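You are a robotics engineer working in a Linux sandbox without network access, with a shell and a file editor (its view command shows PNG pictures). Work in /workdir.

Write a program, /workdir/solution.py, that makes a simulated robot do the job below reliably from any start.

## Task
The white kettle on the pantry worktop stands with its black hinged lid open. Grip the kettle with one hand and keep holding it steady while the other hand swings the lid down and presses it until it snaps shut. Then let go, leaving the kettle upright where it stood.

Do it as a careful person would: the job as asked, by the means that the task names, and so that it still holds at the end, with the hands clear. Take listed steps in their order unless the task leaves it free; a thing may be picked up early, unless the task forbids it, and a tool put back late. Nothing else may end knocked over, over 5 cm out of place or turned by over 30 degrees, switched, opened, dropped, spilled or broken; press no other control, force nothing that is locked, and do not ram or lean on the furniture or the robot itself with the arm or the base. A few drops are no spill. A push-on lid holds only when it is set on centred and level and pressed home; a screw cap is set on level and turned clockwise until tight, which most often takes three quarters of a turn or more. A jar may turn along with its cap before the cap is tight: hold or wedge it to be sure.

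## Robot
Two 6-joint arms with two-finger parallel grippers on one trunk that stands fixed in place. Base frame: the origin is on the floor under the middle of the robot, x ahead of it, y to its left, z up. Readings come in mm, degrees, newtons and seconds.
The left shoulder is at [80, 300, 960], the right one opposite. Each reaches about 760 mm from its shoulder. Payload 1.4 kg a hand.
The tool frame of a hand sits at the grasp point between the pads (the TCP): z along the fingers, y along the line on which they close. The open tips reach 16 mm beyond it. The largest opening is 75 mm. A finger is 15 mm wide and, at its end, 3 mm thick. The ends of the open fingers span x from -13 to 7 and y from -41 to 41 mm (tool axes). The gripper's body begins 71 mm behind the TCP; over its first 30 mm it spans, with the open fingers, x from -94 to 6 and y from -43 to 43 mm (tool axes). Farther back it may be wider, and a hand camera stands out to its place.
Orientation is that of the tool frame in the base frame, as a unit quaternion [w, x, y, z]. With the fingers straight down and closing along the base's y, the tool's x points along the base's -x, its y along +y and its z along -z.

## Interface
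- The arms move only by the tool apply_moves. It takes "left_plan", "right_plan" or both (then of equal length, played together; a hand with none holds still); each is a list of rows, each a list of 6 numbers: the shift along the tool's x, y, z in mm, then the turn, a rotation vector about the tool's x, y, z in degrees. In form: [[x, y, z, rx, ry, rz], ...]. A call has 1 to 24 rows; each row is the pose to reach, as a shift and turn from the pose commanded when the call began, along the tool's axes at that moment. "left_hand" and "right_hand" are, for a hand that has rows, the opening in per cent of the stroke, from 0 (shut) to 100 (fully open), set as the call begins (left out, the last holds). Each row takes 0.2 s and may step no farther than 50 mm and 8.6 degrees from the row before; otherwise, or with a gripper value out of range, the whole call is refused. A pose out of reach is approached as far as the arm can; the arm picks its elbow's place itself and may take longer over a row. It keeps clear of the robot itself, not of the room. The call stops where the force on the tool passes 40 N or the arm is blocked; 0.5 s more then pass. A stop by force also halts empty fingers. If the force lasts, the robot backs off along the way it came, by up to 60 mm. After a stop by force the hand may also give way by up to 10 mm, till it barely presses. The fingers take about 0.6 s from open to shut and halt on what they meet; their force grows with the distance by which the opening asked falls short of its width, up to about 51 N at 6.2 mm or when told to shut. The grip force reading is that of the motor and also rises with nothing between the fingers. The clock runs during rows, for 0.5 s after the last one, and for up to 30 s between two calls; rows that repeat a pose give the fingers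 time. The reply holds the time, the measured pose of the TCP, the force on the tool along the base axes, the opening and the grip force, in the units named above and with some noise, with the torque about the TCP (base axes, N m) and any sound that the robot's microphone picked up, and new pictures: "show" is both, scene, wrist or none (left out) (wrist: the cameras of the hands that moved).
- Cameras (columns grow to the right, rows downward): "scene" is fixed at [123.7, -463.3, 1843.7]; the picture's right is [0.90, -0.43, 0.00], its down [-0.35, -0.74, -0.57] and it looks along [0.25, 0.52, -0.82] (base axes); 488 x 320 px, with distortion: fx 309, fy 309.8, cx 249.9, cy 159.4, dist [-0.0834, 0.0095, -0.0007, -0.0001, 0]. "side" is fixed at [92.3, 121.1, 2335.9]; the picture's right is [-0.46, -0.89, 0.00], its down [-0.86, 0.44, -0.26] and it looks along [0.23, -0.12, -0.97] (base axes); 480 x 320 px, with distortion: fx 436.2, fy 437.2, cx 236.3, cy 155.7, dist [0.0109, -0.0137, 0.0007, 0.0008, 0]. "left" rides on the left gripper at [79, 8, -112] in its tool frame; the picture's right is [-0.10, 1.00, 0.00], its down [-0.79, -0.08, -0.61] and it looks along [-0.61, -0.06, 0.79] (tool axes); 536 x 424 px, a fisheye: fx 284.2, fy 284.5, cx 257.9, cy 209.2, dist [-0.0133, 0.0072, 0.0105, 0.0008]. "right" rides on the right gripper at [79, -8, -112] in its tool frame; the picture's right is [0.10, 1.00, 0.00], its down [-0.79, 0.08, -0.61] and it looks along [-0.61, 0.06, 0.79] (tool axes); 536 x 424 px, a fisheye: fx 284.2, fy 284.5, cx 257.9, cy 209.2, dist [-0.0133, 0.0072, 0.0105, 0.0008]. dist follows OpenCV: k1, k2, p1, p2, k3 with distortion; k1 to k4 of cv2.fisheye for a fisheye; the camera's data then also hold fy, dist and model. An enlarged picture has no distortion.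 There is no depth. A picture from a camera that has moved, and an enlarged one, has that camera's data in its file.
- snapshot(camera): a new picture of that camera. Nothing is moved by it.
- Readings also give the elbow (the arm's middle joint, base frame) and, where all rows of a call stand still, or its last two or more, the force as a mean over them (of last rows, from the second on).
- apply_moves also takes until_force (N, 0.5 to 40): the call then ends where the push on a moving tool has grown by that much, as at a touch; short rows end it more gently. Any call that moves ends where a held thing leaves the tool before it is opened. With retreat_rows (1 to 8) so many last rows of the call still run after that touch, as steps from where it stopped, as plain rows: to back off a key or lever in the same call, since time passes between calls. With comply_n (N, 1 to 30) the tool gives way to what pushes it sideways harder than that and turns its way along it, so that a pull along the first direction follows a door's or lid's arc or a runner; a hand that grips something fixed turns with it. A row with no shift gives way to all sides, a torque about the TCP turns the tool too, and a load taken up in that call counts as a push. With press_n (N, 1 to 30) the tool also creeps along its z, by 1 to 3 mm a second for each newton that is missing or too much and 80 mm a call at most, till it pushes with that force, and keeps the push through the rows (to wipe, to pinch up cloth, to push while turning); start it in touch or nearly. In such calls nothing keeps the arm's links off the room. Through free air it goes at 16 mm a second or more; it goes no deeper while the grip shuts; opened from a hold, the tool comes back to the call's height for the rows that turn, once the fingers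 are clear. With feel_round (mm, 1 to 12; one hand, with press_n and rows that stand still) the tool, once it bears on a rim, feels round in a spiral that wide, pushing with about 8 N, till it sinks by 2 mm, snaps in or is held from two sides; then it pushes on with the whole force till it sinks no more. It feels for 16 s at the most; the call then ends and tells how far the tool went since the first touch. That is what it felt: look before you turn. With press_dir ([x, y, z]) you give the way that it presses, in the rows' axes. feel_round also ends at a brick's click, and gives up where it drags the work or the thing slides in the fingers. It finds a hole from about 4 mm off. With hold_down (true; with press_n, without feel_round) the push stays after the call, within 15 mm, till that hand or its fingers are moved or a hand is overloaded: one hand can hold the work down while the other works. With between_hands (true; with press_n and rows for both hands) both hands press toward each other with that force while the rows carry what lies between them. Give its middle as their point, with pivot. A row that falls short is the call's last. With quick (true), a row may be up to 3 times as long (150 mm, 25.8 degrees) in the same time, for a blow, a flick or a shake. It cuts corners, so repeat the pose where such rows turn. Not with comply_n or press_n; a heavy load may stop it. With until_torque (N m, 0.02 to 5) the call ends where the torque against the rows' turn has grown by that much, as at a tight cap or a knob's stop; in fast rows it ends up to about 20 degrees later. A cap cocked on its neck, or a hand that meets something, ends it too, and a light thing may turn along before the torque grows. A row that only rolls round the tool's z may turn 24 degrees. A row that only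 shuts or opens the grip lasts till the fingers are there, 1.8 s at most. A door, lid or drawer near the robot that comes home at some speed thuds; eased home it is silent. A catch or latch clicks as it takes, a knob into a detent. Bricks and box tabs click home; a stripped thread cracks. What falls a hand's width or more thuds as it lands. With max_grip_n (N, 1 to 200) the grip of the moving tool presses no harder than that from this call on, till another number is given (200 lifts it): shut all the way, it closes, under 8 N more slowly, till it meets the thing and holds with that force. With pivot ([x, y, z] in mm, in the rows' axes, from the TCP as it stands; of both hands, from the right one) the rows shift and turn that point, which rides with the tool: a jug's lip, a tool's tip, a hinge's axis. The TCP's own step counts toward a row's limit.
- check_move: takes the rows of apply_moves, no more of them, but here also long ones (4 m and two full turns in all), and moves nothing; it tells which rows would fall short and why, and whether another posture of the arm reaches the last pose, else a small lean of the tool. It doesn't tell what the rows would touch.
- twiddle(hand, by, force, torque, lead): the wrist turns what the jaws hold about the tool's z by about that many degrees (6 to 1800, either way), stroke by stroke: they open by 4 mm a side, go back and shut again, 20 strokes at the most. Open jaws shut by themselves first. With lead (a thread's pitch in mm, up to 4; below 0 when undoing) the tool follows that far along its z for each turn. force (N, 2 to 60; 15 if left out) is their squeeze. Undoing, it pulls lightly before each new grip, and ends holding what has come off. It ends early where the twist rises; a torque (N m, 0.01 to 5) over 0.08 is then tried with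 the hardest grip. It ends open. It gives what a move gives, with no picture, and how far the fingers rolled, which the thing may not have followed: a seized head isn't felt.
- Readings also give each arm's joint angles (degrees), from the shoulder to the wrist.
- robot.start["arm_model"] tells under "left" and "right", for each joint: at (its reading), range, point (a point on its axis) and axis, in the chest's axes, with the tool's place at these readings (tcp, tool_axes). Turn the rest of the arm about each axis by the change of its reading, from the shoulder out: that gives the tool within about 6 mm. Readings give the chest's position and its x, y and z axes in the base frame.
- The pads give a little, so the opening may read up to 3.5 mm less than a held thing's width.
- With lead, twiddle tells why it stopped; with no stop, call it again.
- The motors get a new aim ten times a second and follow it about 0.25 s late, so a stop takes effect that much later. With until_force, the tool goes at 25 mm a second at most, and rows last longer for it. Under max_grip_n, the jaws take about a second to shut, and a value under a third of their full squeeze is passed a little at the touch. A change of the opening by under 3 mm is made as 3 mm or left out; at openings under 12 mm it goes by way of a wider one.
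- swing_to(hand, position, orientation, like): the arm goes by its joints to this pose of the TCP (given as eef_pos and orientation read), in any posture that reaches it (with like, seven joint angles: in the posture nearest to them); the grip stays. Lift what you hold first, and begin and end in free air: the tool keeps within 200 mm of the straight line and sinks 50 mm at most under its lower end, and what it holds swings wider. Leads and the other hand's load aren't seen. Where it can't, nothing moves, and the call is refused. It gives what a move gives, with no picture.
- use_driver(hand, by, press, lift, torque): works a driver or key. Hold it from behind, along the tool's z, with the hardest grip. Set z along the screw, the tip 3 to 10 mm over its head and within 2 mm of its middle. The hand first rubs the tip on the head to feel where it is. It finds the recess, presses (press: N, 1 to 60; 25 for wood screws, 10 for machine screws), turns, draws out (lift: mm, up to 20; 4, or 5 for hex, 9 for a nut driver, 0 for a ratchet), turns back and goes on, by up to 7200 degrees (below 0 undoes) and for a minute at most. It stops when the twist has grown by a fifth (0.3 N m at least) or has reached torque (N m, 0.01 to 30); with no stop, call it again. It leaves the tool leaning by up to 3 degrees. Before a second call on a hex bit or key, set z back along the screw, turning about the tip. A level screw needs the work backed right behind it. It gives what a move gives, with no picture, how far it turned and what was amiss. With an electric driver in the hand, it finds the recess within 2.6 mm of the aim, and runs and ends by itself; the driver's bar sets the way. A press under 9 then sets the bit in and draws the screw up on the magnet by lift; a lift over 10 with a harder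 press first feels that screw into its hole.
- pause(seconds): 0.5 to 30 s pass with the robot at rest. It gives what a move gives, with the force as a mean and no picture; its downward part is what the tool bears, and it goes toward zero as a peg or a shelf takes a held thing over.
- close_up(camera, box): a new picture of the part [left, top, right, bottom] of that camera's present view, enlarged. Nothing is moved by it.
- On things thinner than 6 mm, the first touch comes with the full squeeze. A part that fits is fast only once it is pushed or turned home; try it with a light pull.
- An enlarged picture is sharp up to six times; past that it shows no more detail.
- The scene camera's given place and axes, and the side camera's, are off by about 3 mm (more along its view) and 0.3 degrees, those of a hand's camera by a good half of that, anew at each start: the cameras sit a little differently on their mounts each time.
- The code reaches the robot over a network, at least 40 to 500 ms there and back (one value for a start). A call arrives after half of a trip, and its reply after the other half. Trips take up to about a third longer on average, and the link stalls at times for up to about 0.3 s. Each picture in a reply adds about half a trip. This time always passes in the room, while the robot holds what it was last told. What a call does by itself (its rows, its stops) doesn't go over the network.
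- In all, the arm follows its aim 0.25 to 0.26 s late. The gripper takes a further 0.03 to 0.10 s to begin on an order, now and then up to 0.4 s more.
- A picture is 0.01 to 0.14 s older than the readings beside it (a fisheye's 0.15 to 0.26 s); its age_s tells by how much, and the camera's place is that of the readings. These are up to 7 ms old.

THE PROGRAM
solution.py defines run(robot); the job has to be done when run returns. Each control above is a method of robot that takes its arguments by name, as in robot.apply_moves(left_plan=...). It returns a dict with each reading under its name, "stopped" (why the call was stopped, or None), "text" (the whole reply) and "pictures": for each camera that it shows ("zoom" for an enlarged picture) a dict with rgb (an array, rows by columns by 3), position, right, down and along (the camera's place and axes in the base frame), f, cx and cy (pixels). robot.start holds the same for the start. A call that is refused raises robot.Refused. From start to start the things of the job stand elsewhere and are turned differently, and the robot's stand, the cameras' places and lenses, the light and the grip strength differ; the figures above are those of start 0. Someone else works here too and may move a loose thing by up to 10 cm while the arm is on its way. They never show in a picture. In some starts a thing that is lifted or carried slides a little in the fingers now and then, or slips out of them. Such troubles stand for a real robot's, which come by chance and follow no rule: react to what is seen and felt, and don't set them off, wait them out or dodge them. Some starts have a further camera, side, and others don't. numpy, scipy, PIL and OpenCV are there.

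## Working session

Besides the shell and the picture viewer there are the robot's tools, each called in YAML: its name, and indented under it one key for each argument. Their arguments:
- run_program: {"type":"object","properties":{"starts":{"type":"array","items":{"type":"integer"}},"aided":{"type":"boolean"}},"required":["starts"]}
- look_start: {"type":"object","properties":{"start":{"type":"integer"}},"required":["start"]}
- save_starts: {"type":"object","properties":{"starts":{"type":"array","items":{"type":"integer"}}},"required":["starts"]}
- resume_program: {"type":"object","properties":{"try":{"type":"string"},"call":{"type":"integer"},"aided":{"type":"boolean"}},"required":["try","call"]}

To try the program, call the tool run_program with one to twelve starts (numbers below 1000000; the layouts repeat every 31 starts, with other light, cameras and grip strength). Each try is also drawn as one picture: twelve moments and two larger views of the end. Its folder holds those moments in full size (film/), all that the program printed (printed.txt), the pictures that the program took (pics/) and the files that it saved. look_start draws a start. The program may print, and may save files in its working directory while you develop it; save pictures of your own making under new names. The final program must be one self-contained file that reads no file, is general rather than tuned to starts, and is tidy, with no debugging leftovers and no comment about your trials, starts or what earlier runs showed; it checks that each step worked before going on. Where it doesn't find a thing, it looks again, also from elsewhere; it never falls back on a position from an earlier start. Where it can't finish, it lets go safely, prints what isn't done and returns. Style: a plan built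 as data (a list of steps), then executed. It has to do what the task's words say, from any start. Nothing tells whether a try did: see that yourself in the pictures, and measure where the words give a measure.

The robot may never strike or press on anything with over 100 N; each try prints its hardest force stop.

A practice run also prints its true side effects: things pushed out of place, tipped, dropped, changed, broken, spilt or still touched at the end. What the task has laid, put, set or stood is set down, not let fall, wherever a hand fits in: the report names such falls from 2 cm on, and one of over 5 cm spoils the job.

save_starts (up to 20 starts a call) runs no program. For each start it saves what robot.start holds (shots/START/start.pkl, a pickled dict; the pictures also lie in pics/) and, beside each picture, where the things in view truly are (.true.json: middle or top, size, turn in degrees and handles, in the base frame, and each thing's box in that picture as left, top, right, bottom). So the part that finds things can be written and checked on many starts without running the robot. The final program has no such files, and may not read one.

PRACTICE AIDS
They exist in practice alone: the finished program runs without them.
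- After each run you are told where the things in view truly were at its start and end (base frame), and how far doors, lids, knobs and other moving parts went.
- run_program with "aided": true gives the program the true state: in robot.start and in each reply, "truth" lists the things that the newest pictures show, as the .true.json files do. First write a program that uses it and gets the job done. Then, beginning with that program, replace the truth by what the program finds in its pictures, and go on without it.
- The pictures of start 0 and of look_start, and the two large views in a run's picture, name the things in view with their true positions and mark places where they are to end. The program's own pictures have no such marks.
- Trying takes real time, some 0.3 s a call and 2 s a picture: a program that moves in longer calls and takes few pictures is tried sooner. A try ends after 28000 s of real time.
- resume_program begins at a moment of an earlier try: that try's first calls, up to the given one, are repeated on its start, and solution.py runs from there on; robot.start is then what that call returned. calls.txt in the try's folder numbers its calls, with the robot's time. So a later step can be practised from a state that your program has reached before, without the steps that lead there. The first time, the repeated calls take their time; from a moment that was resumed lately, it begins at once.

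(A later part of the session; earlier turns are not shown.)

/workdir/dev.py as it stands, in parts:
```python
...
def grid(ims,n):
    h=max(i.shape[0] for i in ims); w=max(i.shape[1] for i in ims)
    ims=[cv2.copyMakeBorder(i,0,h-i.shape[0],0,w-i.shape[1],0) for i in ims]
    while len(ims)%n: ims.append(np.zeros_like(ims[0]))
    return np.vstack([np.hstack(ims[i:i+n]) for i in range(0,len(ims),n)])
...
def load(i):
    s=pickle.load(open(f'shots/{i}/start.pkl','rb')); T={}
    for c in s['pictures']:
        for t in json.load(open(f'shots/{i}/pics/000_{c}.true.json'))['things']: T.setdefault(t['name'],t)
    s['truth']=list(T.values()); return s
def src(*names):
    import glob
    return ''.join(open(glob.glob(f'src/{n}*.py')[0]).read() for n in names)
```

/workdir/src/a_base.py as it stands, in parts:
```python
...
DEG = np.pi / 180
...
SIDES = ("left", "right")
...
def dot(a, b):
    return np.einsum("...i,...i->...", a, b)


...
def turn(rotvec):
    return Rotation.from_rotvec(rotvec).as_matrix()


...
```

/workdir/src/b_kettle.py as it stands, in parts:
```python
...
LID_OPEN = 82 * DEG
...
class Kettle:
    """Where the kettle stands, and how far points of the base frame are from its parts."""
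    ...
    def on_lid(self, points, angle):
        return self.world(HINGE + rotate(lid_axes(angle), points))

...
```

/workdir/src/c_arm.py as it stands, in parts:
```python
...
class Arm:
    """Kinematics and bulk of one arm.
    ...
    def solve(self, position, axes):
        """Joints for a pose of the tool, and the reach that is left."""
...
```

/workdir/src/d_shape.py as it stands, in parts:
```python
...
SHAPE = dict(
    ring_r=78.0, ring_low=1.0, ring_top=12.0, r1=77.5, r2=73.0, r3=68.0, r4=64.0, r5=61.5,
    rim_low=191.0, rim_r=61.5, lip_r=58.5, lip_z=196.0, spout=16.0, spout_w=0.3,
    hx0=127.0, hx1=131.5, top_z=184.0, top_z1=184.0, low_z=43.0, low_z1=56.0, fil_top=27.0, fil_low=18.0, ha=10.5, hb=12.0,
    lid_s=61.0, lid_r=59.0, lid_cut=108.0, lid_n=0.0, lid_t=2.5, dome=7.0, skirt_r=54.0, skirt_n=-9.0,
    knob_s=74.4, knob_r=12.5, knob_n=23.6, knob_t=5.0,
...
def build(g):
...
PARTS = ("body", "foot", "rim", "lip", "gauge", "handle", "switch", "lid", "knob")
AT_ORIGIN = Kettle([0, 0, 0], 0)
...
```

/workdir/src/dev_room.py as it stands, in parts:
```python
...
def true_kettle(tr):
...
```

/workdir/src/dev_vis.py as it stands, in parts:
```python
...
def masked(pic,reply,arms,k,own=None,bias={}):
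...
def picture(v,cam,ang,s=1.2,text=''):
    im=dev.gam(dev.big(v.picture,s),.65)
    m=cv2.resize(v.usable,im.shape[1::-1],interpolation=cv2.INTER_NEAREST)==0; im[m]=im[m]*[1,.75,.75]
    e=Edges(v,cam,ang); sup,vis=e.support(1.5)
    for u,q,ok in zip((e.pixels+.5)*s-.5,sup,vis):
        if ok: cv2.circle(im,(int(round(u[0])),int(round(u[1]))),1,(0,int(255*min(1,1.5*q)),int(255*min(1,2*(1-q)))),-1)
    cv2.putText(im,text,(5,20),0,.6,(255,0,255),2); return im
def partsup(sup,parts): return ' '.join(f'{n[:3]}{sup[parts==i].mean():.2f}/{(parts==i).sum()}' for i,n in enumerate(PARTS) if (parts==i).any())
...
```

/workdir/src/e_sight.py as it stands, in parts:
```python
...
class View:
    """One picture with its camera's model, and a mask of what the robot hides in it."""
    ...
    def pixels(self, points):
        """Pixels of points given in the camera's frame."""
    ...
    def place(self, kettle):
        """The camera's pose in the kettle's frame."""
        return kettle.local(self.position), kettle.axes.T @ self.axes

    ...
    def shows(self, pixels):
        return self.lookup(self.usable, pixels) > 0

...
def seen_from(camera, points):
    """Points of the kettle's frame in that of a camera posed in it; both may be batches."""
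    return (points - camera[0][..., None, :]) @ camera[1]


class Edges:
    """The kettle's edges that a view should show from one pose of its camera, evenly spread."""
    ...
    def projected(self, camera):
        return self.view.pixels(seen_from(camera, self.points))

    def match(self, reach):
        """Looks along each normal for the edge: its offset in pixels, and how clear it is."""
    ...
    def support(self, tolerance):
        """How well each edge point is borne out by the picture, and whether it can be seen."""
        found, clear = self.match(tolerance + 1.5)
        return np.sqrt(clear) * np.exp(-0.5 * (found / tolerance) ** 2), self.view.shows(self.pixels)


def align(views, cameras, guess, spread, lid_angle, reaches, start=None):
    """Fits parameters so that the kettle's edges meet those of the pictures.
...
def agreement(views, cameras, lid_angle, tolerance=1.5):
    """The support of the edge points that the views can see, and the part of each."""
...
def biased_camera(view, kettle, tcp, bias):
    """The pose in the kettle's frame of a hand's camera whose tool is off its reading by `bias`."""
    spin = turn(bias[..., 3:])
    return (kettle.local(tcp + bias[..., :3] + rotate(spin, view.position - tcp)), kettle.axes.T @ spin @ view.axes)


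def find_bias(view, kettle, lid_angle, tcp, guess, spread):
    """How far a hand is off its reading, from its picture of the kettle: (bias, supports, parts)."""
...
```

```bash
cd /workdir; cat > t10.py <<'EOF'
from dev import *
import time
exec(src('a_','b_','c_','d_','e_','f_','g_','dev_room','dev_vis'))
DATA=[]
def add(v,k,ang,cam,tag): 
    sup,parts=agreement([v],[cam],ang); print(tag,round(sup.mean(),2),partsup(sup,parts)); DATA.append(dict(pic=v.picture,usable=v.usable,ang=ang,cam=cam,cam0=v.place(k),tag=tag,hand=v.picture.get('model')=='fisheye'))
def fixed(v,k,ang):
    f=lambda x:[v.place(Kettle(k.position+x[:3],k.yaw+x[3]))]
    return f(align([v],f,np.zeros(4),np.array([6,6,6,2*DEG]),ang,(10,7,5,4,3)))[0]
for run in ('005_start10','011_start0','011_start5','011_start20'):
    D=pickle.load(open(f'runs/{run}/log.pkl','rb')); L=D['log']; k=true_kettle(D['start']['truth']); arms={s:Arm(s,D['start']) for s in SIDES}
    reply=dict(D['start'])
    for i,e in enumerate(L):
        reply.update(e['r'])
        for n,c in (e['r'].get('pictures') or {}).items():
            if n in SIDES and e['tag'] in ('ready','orbit','pre2','app50','lidpre','behind'):
                v=masked(c,reply,arms,k,n); tcp=rd(reply,n)[0]
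                b,sup,parts=find_bias(v,k,LID_OPEN,tcp,np.zeros(6),np.array([14,14,14,3*DEG,3*DEG,3*DEG]))
                add(v,k,LID_OPEN,biased_camera(v,k,tcp,b),f"{run[4:]} {i} {n[0]} {b[:3].round()} {(b[3:]/DEG).round(1)}")
            elif n=='zoom':
                v=masked(c,reply,arms,k); add(v,k,LID_OPEN,fixed(v,k,LID_OPEN),f"{run[4:]} {i} zoom")
pickle.dump(DATA,open('calib.pkl','wb'))
ims=[]
for d in DATA:
    v=View(d['pic']); v.usable=d['usable']; ims.append(picture(v,d['cam'],d['ang'],0.6,d['tag'][:12]))
cv2.imwrite('pics/z.png',grid(ims,6))
EOF
export OMP_NUM_THREADS=1 OPENBLAS_NUM_THREADS=1; python3 t10.py | cut -c1-75
```

```text
start10 2 l [ 0. -1. -7.] [ 0.3  2.2 -1.1] 0.63 bod0.42/31 foo0.93/43 rim0.
start10 5 r [-3.  2.  2.] [-0.2 -1.8  2.3] 0.77 bod0.67/37 foo0.90/50 rim0.
start10 9 r [-5. -0.  1.] [-0.6 -2.4  1.5] 0.61 bod0.60/58 foo0.61/62 rim0.
start10 12 r [-6. -0. -0.] [-0.5 -1.7  1.6] 0.56 bod0.55/56 foo0.51/62 rim0
start10 22 l [  5.   8. -27.] [ 2.4  1.7 -0.1] 0.65 bod0.74/25 rim0.82/29 g
start10 25 l [  5.   3. -25.] [2.5 2.1 1.2] 0.59 bod0.68/19 rim0.72/32 gau0
start0 5 zoom 0.59 bod0.44/32 foo0.81/61 rim0.29/31 lip0.64/71 gau0.67/31 h
start0 6 r [-9.  2.  2.] [-4.3 -3.8  2.8] 0.67 bod0.61/40 foo0.91/51 rim0.8
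start0 7 l [-2.  3. -5.] [-0.4  2.4  1.8] 0.66 bod0.42/41 foo0.96/55 rim0.7
start0 9 zoom 0.72 bod0.85/18 foo0.97/37 rim0.49/24 lip0.73/74 han0.47/34 s
start0 12 l [  5.   8. -11.] [-1.7  0.8  1.1] 0.52 bod0.07/41 foo0.60/64 ri
start0 16 l [ 1.  9. -6.] [ 0.8 -2.   0.1] 0.73 bod0.70/46 foo0.76/67 rim0.
start0 20 l [-6.  7.  4.] [-0.8 -2.1  0.6] 0.6 bod0.25/40 foo0.83/27 rim0.6
start0 24 r [  2. -18.   0.] [ 1.9 -6.3  3.5] 0.63 bod0.13/34 foo0.91/62 ri
start0 28 r [-5. 11. -6.] [-3.2  0.8  1.5] 0.53 bod0.37/45 foo0.60/63 rim0.
start0 31 r [-7.  8. -2.] [-3.7 -5.   1.3] 0.62 bod0.87/46 foo0.57/63 rim0.
start5 5 zoom 0.6 lip0.81/30 han0.17/6 lid0.60/49 kno0.36/16
start5 6 r [-5.  1. -3.] [-2.6 -0.2  0.2] 0.76 bod0.70/18 foo0.83/42 rim0.7
start5 7 l [-6.  9.  2.] [-1.3 -0.  -0.3] 0.58 bod0.36/39 foo0.77/49 rim0.8
start5 9 zoom 0.66 bod0.31/42 lip0.80/78 han0.65/49 swi0.89/19 lid0.71/54 k
start5 12 l [ 7. 11. -4.] [-3.5  1.7 -0.8] 0.59 bod0.23/48 foo0.83/66 rim0.
start5 16 l [-2. -1. -4.] [-0.3  0.6 -0.1] 0.66 bod0.65/44 foo0.58/62 rim0.
start5 19 l [-15.   1.  -2.] [-1.9 -1.4  1.2] 0.64 bod0.15/34 foo0.80/38 ri
start5 23 r [-1.  1. -2.] [-2.5 -1.4 -0.1] 0.68 bod0.67/45 foo0.92/58 rim0.
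start5 27 r [-2.  3.  6.] [-2.5  1.  -0.2] 0.59 bod0.67/40 foo0.63/60 rim0.
start5 30 r [-2.  4. -4.] [-3.2 -2.6  1.2] 0.7 bod0.74/40 foo0.83/36 rim0.7
start20 5 zoom 0.56 bod0.34/39 foo0.33/9 rim0.19/32 lip0.81/65 han0.72/29 l
start20 6 r [ 0. -1.  2.] [ 1.6 -0.2 -0.3] 0.7 bod0.67/39 foo0.95/51 rim0.7
start20 7 l [2. 6. 6.] [ 2.4 -2.8 -1.2] 0.62 bod0.51/35 foo0.87/48 rim0.66/
start20 9 zoom 0.55 bod0.03/15 rim0.06/17 lip0.86/71 han0.51/66 swi0.44/11 
start20 12 l [ 1. -1.  5.] [ 0.9 -1.6 -0.1] 0.71 bod0.46/41 foo0.80/62 rim0
start20 16 l [-2. -7. -6.] [ 2.4 -2.3  2.3] 0.59 bod0.55/49 foo0.69/65 rim0
start20 19 l [-11.  -1.   1.] [ 1.7 -3.3 -0.2] 0.58 bod0.31/36 foo0.98/42 r
start20 23 r [-2. -3.  2.] [ 1.  -0.1 -0.1] 0.69 bod0.65/38 foo0.95/62 rim0
start20 27 r [-5.  6. -5.] [ 2.1 -1.4 -0. ] 0.53 bod0.39/39 foo0.53/63 rim0
start20 30 r [-0. -3. -8.] [ 2.9 -1.9  2.5] 0.65 bod0.58/53 foo0.66/64 rim0
```

View /workdir/pics/z.png

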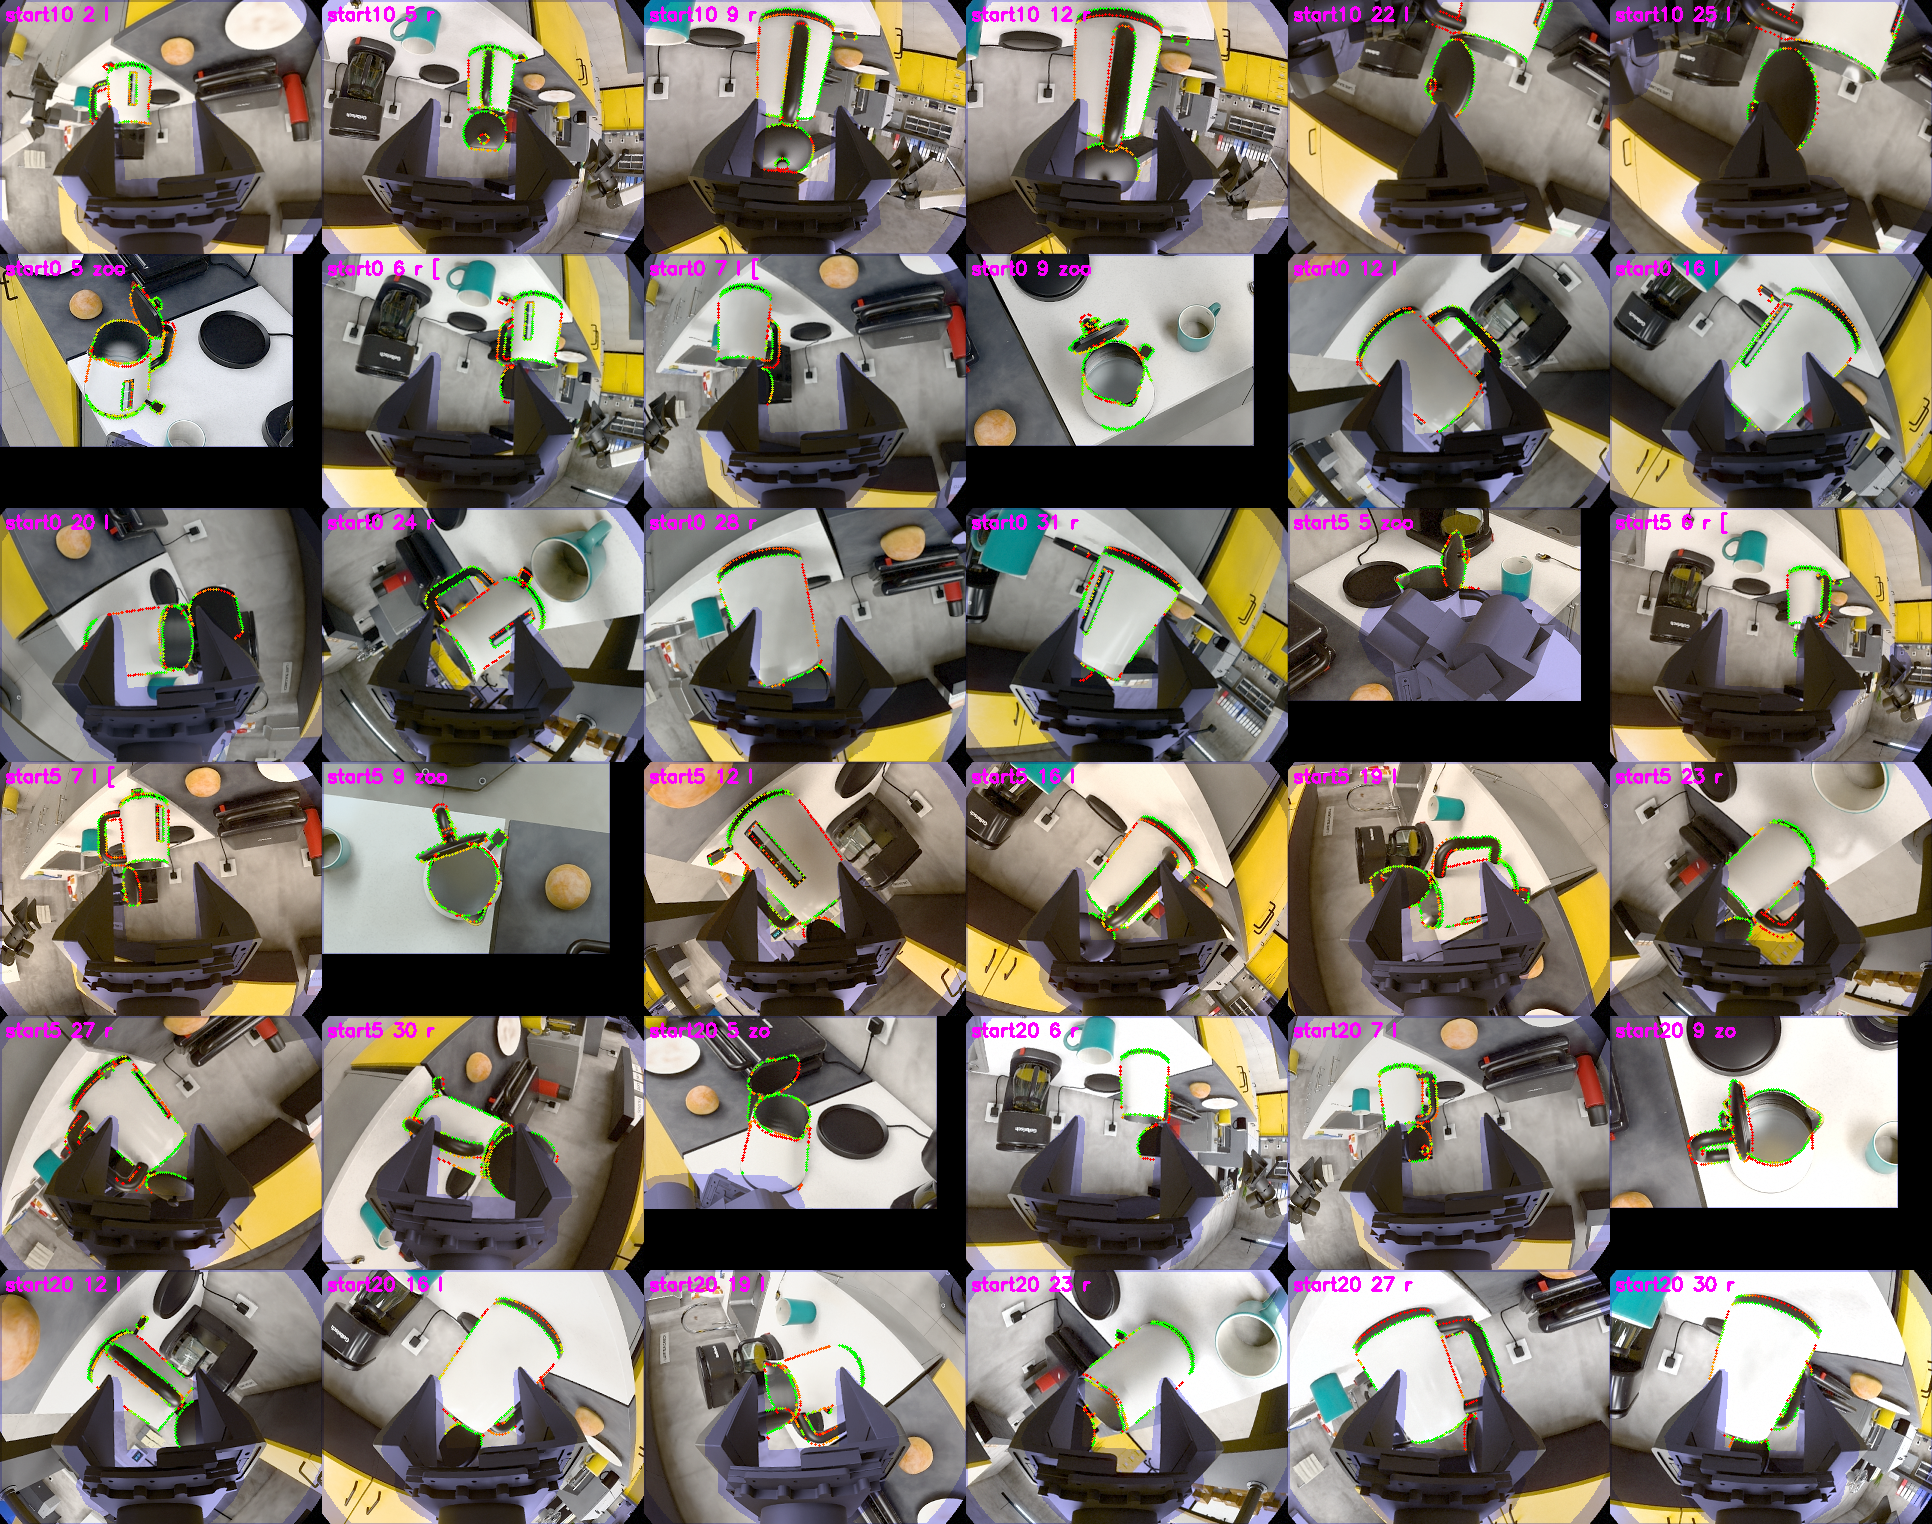

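```bash
cd /workdir; cat > t11.py <<'EOF'
from dev import *
import time,sys
from scipy.spatial import cKDTree
exec(src('a_','b_','c_','d_','e_','f_','g_','dev_room','dev_vis'))
DATA=pickle.load(open('calib.pkl','rb'))
V=[]
for d in DATA:
    v=View(d['pic']); v.usable=d['usable']; V.append(v)
cams=[d['cam'] for d in DATA]
keys=list(SHAPE); g=dict(SHAPE); g0=dict(SHAPE)
sig={k:6. for k in keys}; sig.update(ring_r=0.1,spout_w=0.1,lip_z=0.5,ring_low=1.0)
def allpts(g,ang):
    S,B=build(g); out={}
    for n,(p,_) in S.items():
        p=p.reshape(-1,3); out.setdefault(n,[]).append(AT_ORIGIN.on_lid(p,ang) if n in('lid','knob') else p)
    for n,b in B: out.setdefault(n,[]).append(b[0])
    return {n:np.vstack(p) for n,p in out.items()}
def moved(cam,x):
    c=np.array([0,0,110.]); R=turn(x[3:]); return (c+R@(cam[0]-c)+x[:3],R@cam[1])
for reach in (10,10,8,7,6,5,4,3,3,2.5,2.5):
    SURFACES,BORDERS=build(g); base=allpts(g,LID_OPEN); trees={n:cKDTree(p) for n,p in base.items()}
    dX=[]
    for k in keys:
        o=allpts({**g,k:g[k]+0.01*sig[k]},LID_OPEN); dX.append({n:(o[n]-base[n])/0.01 for n in base})
    rows=[];ms=[];ws=[]; N=len(keys)+6*len(V); sups=[];pp=[]
    for i,(v,cam) in enumerate(zip(V,cams)):
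        e=Edges(v,cam,LID_OPEN,3.0); found,clear=e.match(reach); J=np.zeros((len(found),N))
        D=np.zeros((len(keys),len(found),3))
        for pi,n in enumerate(PARTS):
            m=e.parts==pi
            if m.any():
                idx=trees[n].query(e.points[m])[1]
                for j in range(len(keys)): D[j,m]=dX[j][n][idx]
        J[:,:len(keys)]=(dot(v.pixels(seen_from(cam,e.points+1e-3*D))-e.pixels,e.normals)*1e3).T
        sp=np.array([20,20,20,5*DEG,5*DEG,5*DEG]) if DATA[i]['hand'] else np.array([3,3,3,.5*DEG,.5*DEG,1*DEG])
        for j in range(6): J[:,len(keys)+6*i+j]=dot(e.projected(moved(cam,1e-3*sp[j]*np.eye(6)[j]))-e.pixels,e.normals)*1e3
        rows.append(J); ms.append(found); ws.append(clear*.3); DATA[i]['sp']=sp
        s,vis=e.support(1.0); sups.append(s[vis]); pp.append(e.parts[vis])
    J=np.vstack(rows); m=np.concatenate(ms); w=np.concatenate(ws); step=np.zeros(N)
    prior=np.zeros(N); prior[:len(keys)]=[(g[k]-g0[k])/sig[k] for k in keys]
    for width in (3,2,1.5,1,1):
        t=w/(1+((m-J@step)/(width*max(.35*reach,.8)))**2)**2
        step=np.linalg.solve(J.T@(t[:,None]*J)+np.eye(N),J.T@(t*m)-prior)
    for j,k in enumerate(keys): g[k]+=step[j]*sig[k]
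    cams=[moved(c,step[len(keys)+6*i:][:6]*DATA[i]['sp']) for i,c in enumerate(cams)]
    print(reach,round(np.concatenate(sups).mean(),3),partsup(np.concatenate(sups),np.concatenate(pp)))
print({k:round(float(x),2) for k,x in g.items()})
for d,c in zip(DATA,cams): d['cam']=c
pickle.dump(DATA,open('calib2.pkl','wb')); pickle.dump(g,open('shape.pkl','wb'))
SURFACES,BORDERS=build(g)
def crop(i,s=2.2):
    im=picture(V[i],cams[i],LID_OPEN,s); e=Edges(V[i],cams[i],LID_OPEN); u=e.pixels[V[i].shows(e.pixels)]*s
    c=((u.min(0)+u.max(0))/2).astype(int); c=np.clip(c,300,np.array(im.shape[1::-1])-300); return im[c[1]-300:c[1]+300,c[0]-300:c[0]+300]
cv2.imwrite('pics/z.png',grid([crop(i) for i in (2,6,13,20,22,24,25,30,34)],3))
EOF
export OMP_NUM_THREADS=1 OPENBLAS_NUM_THREADS=1; time python3 t11.py
```

```text
10 0.528 bod0.41/1521 foo0.68/1849 rim0.56/882 lip0.62/712 gau0.52/407 han0.44/1804 swi0.45/408 lid0.53/1386 kno0.47/216
10 0.733 bod0.58/1498 foo0.92/1846 rim0.72/886 lip0.67/544 gau0.83/409 han0.77/1602 swi0.73/403 lid0.64/1406 kno0.54/200
8 0.749 bod0.59/1493 foo0.93/1836 rim0.75/876 lip0.70/484 gau0.86/407 han0.78/1613 swi0.75/421 lid0.66/1412 kno0.56/199
7 0.759 bod0.59/1502 foo0.93/1833 rim0.78/886 lip0.72/497 gau0.88/408 han0.79/1638 swi0.77/426 lid0.67/1363 kno0.56/195
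6 0.765 bod0.60/1507 foo0.93/1830 rim0.80/886 lip0.71/494 gau0.88/408 han0.79/1633 swi0.77/424 lid0.68/1347 kno0.56/197
5 0.769 bod0.60/1507 foo0.93/1838 rim0.82/891 lip0.72/506 gau0.89/407 han0.79/1645 swi0.78/418 lid0.68/1358 kno0.57/200
4 0.771 bod0.60/1502 foo0.93/1840 rim0.83/893 lip0.73/502 gau0.89/407 han0.79/1637 swi0.78/428 lid0.68/1345 kno0.57/199
3 0.771 bod0.60/1498 foo0.93/1843 rim0.84/893 lip0.73/511 gau0.89/406 han0.79/1643 swi0.78/427 lid0.68/1361 kno0.56/205
3 0.772 bod0.60/1502 foo0.93/1842 rim0.84/885 lip0.74/504 gau0.89/408 han0.79/1661 swi0.78/422 lid0.68/1385 kno0.56/208
2.5 0.774 bod0.60/1499 foo0.93/1833 rim0.84/883 lip0.76/505 gau0.89/408 han0.79/1657 swi0.78/422 lid0.68/1386 kno0.55/209
2.5 0.774 bod0.60/1494 foo0.93/1837 rim0.84/881 lip0.76/508 gau0.89/407 han0.79/1658 swi0.78/418 lid0.69/1381 kno0.56/207
{'ring_r': 78.02, 'ring_low': 2.79, 'ring_top': 16.81, 'r1': 80.34, 'r2': 75.82, 'r3': 70.23, 'r4': 65.29, 'r5': 61.3, 'rim_low': 194.96, 'rim_r': 58.82, 'lip_r': 59.29, 'lip_z': 195.51, 'spout': 21.75, 'spout_w': 0.3, 'hx0': 122.37, 'hx1': 127.88, 'top_z': 180.32, 'top_z1': 184.96, 'low_z': 38.17, 'low_z1': 52.75, 'fil_top': 33.13, 'fil_low': 26.25, 'ha': 10.95, 'hb': 11.25, 'lid_s': 63.91, 'lid_r': 58.74, 'lid_cut': 106.95, 'lid_n': 0.93, 'lid_t': 2.57, 'dome': 7.08, 'skirt_r': 53.58, 'skirt_n': -6.2, 'knob_s': 76.74, 'knob_r': 11.78, 'knob_n': 23.47, 'knob_t': 5.62, 'win_a': -101.88, 'win_w': 12.28, 'win_low': 36.11, 'win_top': 146.84, 'sw_r0': 97.0, 'sw_r1': 127.0, 'sw_w': 12.71, 'sw_z': 23.18, 'sw_t': 2.61, 'sw_a': -60.02}
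real	0m7.133s
user	0m6.809s
sys	0m0.320s
```

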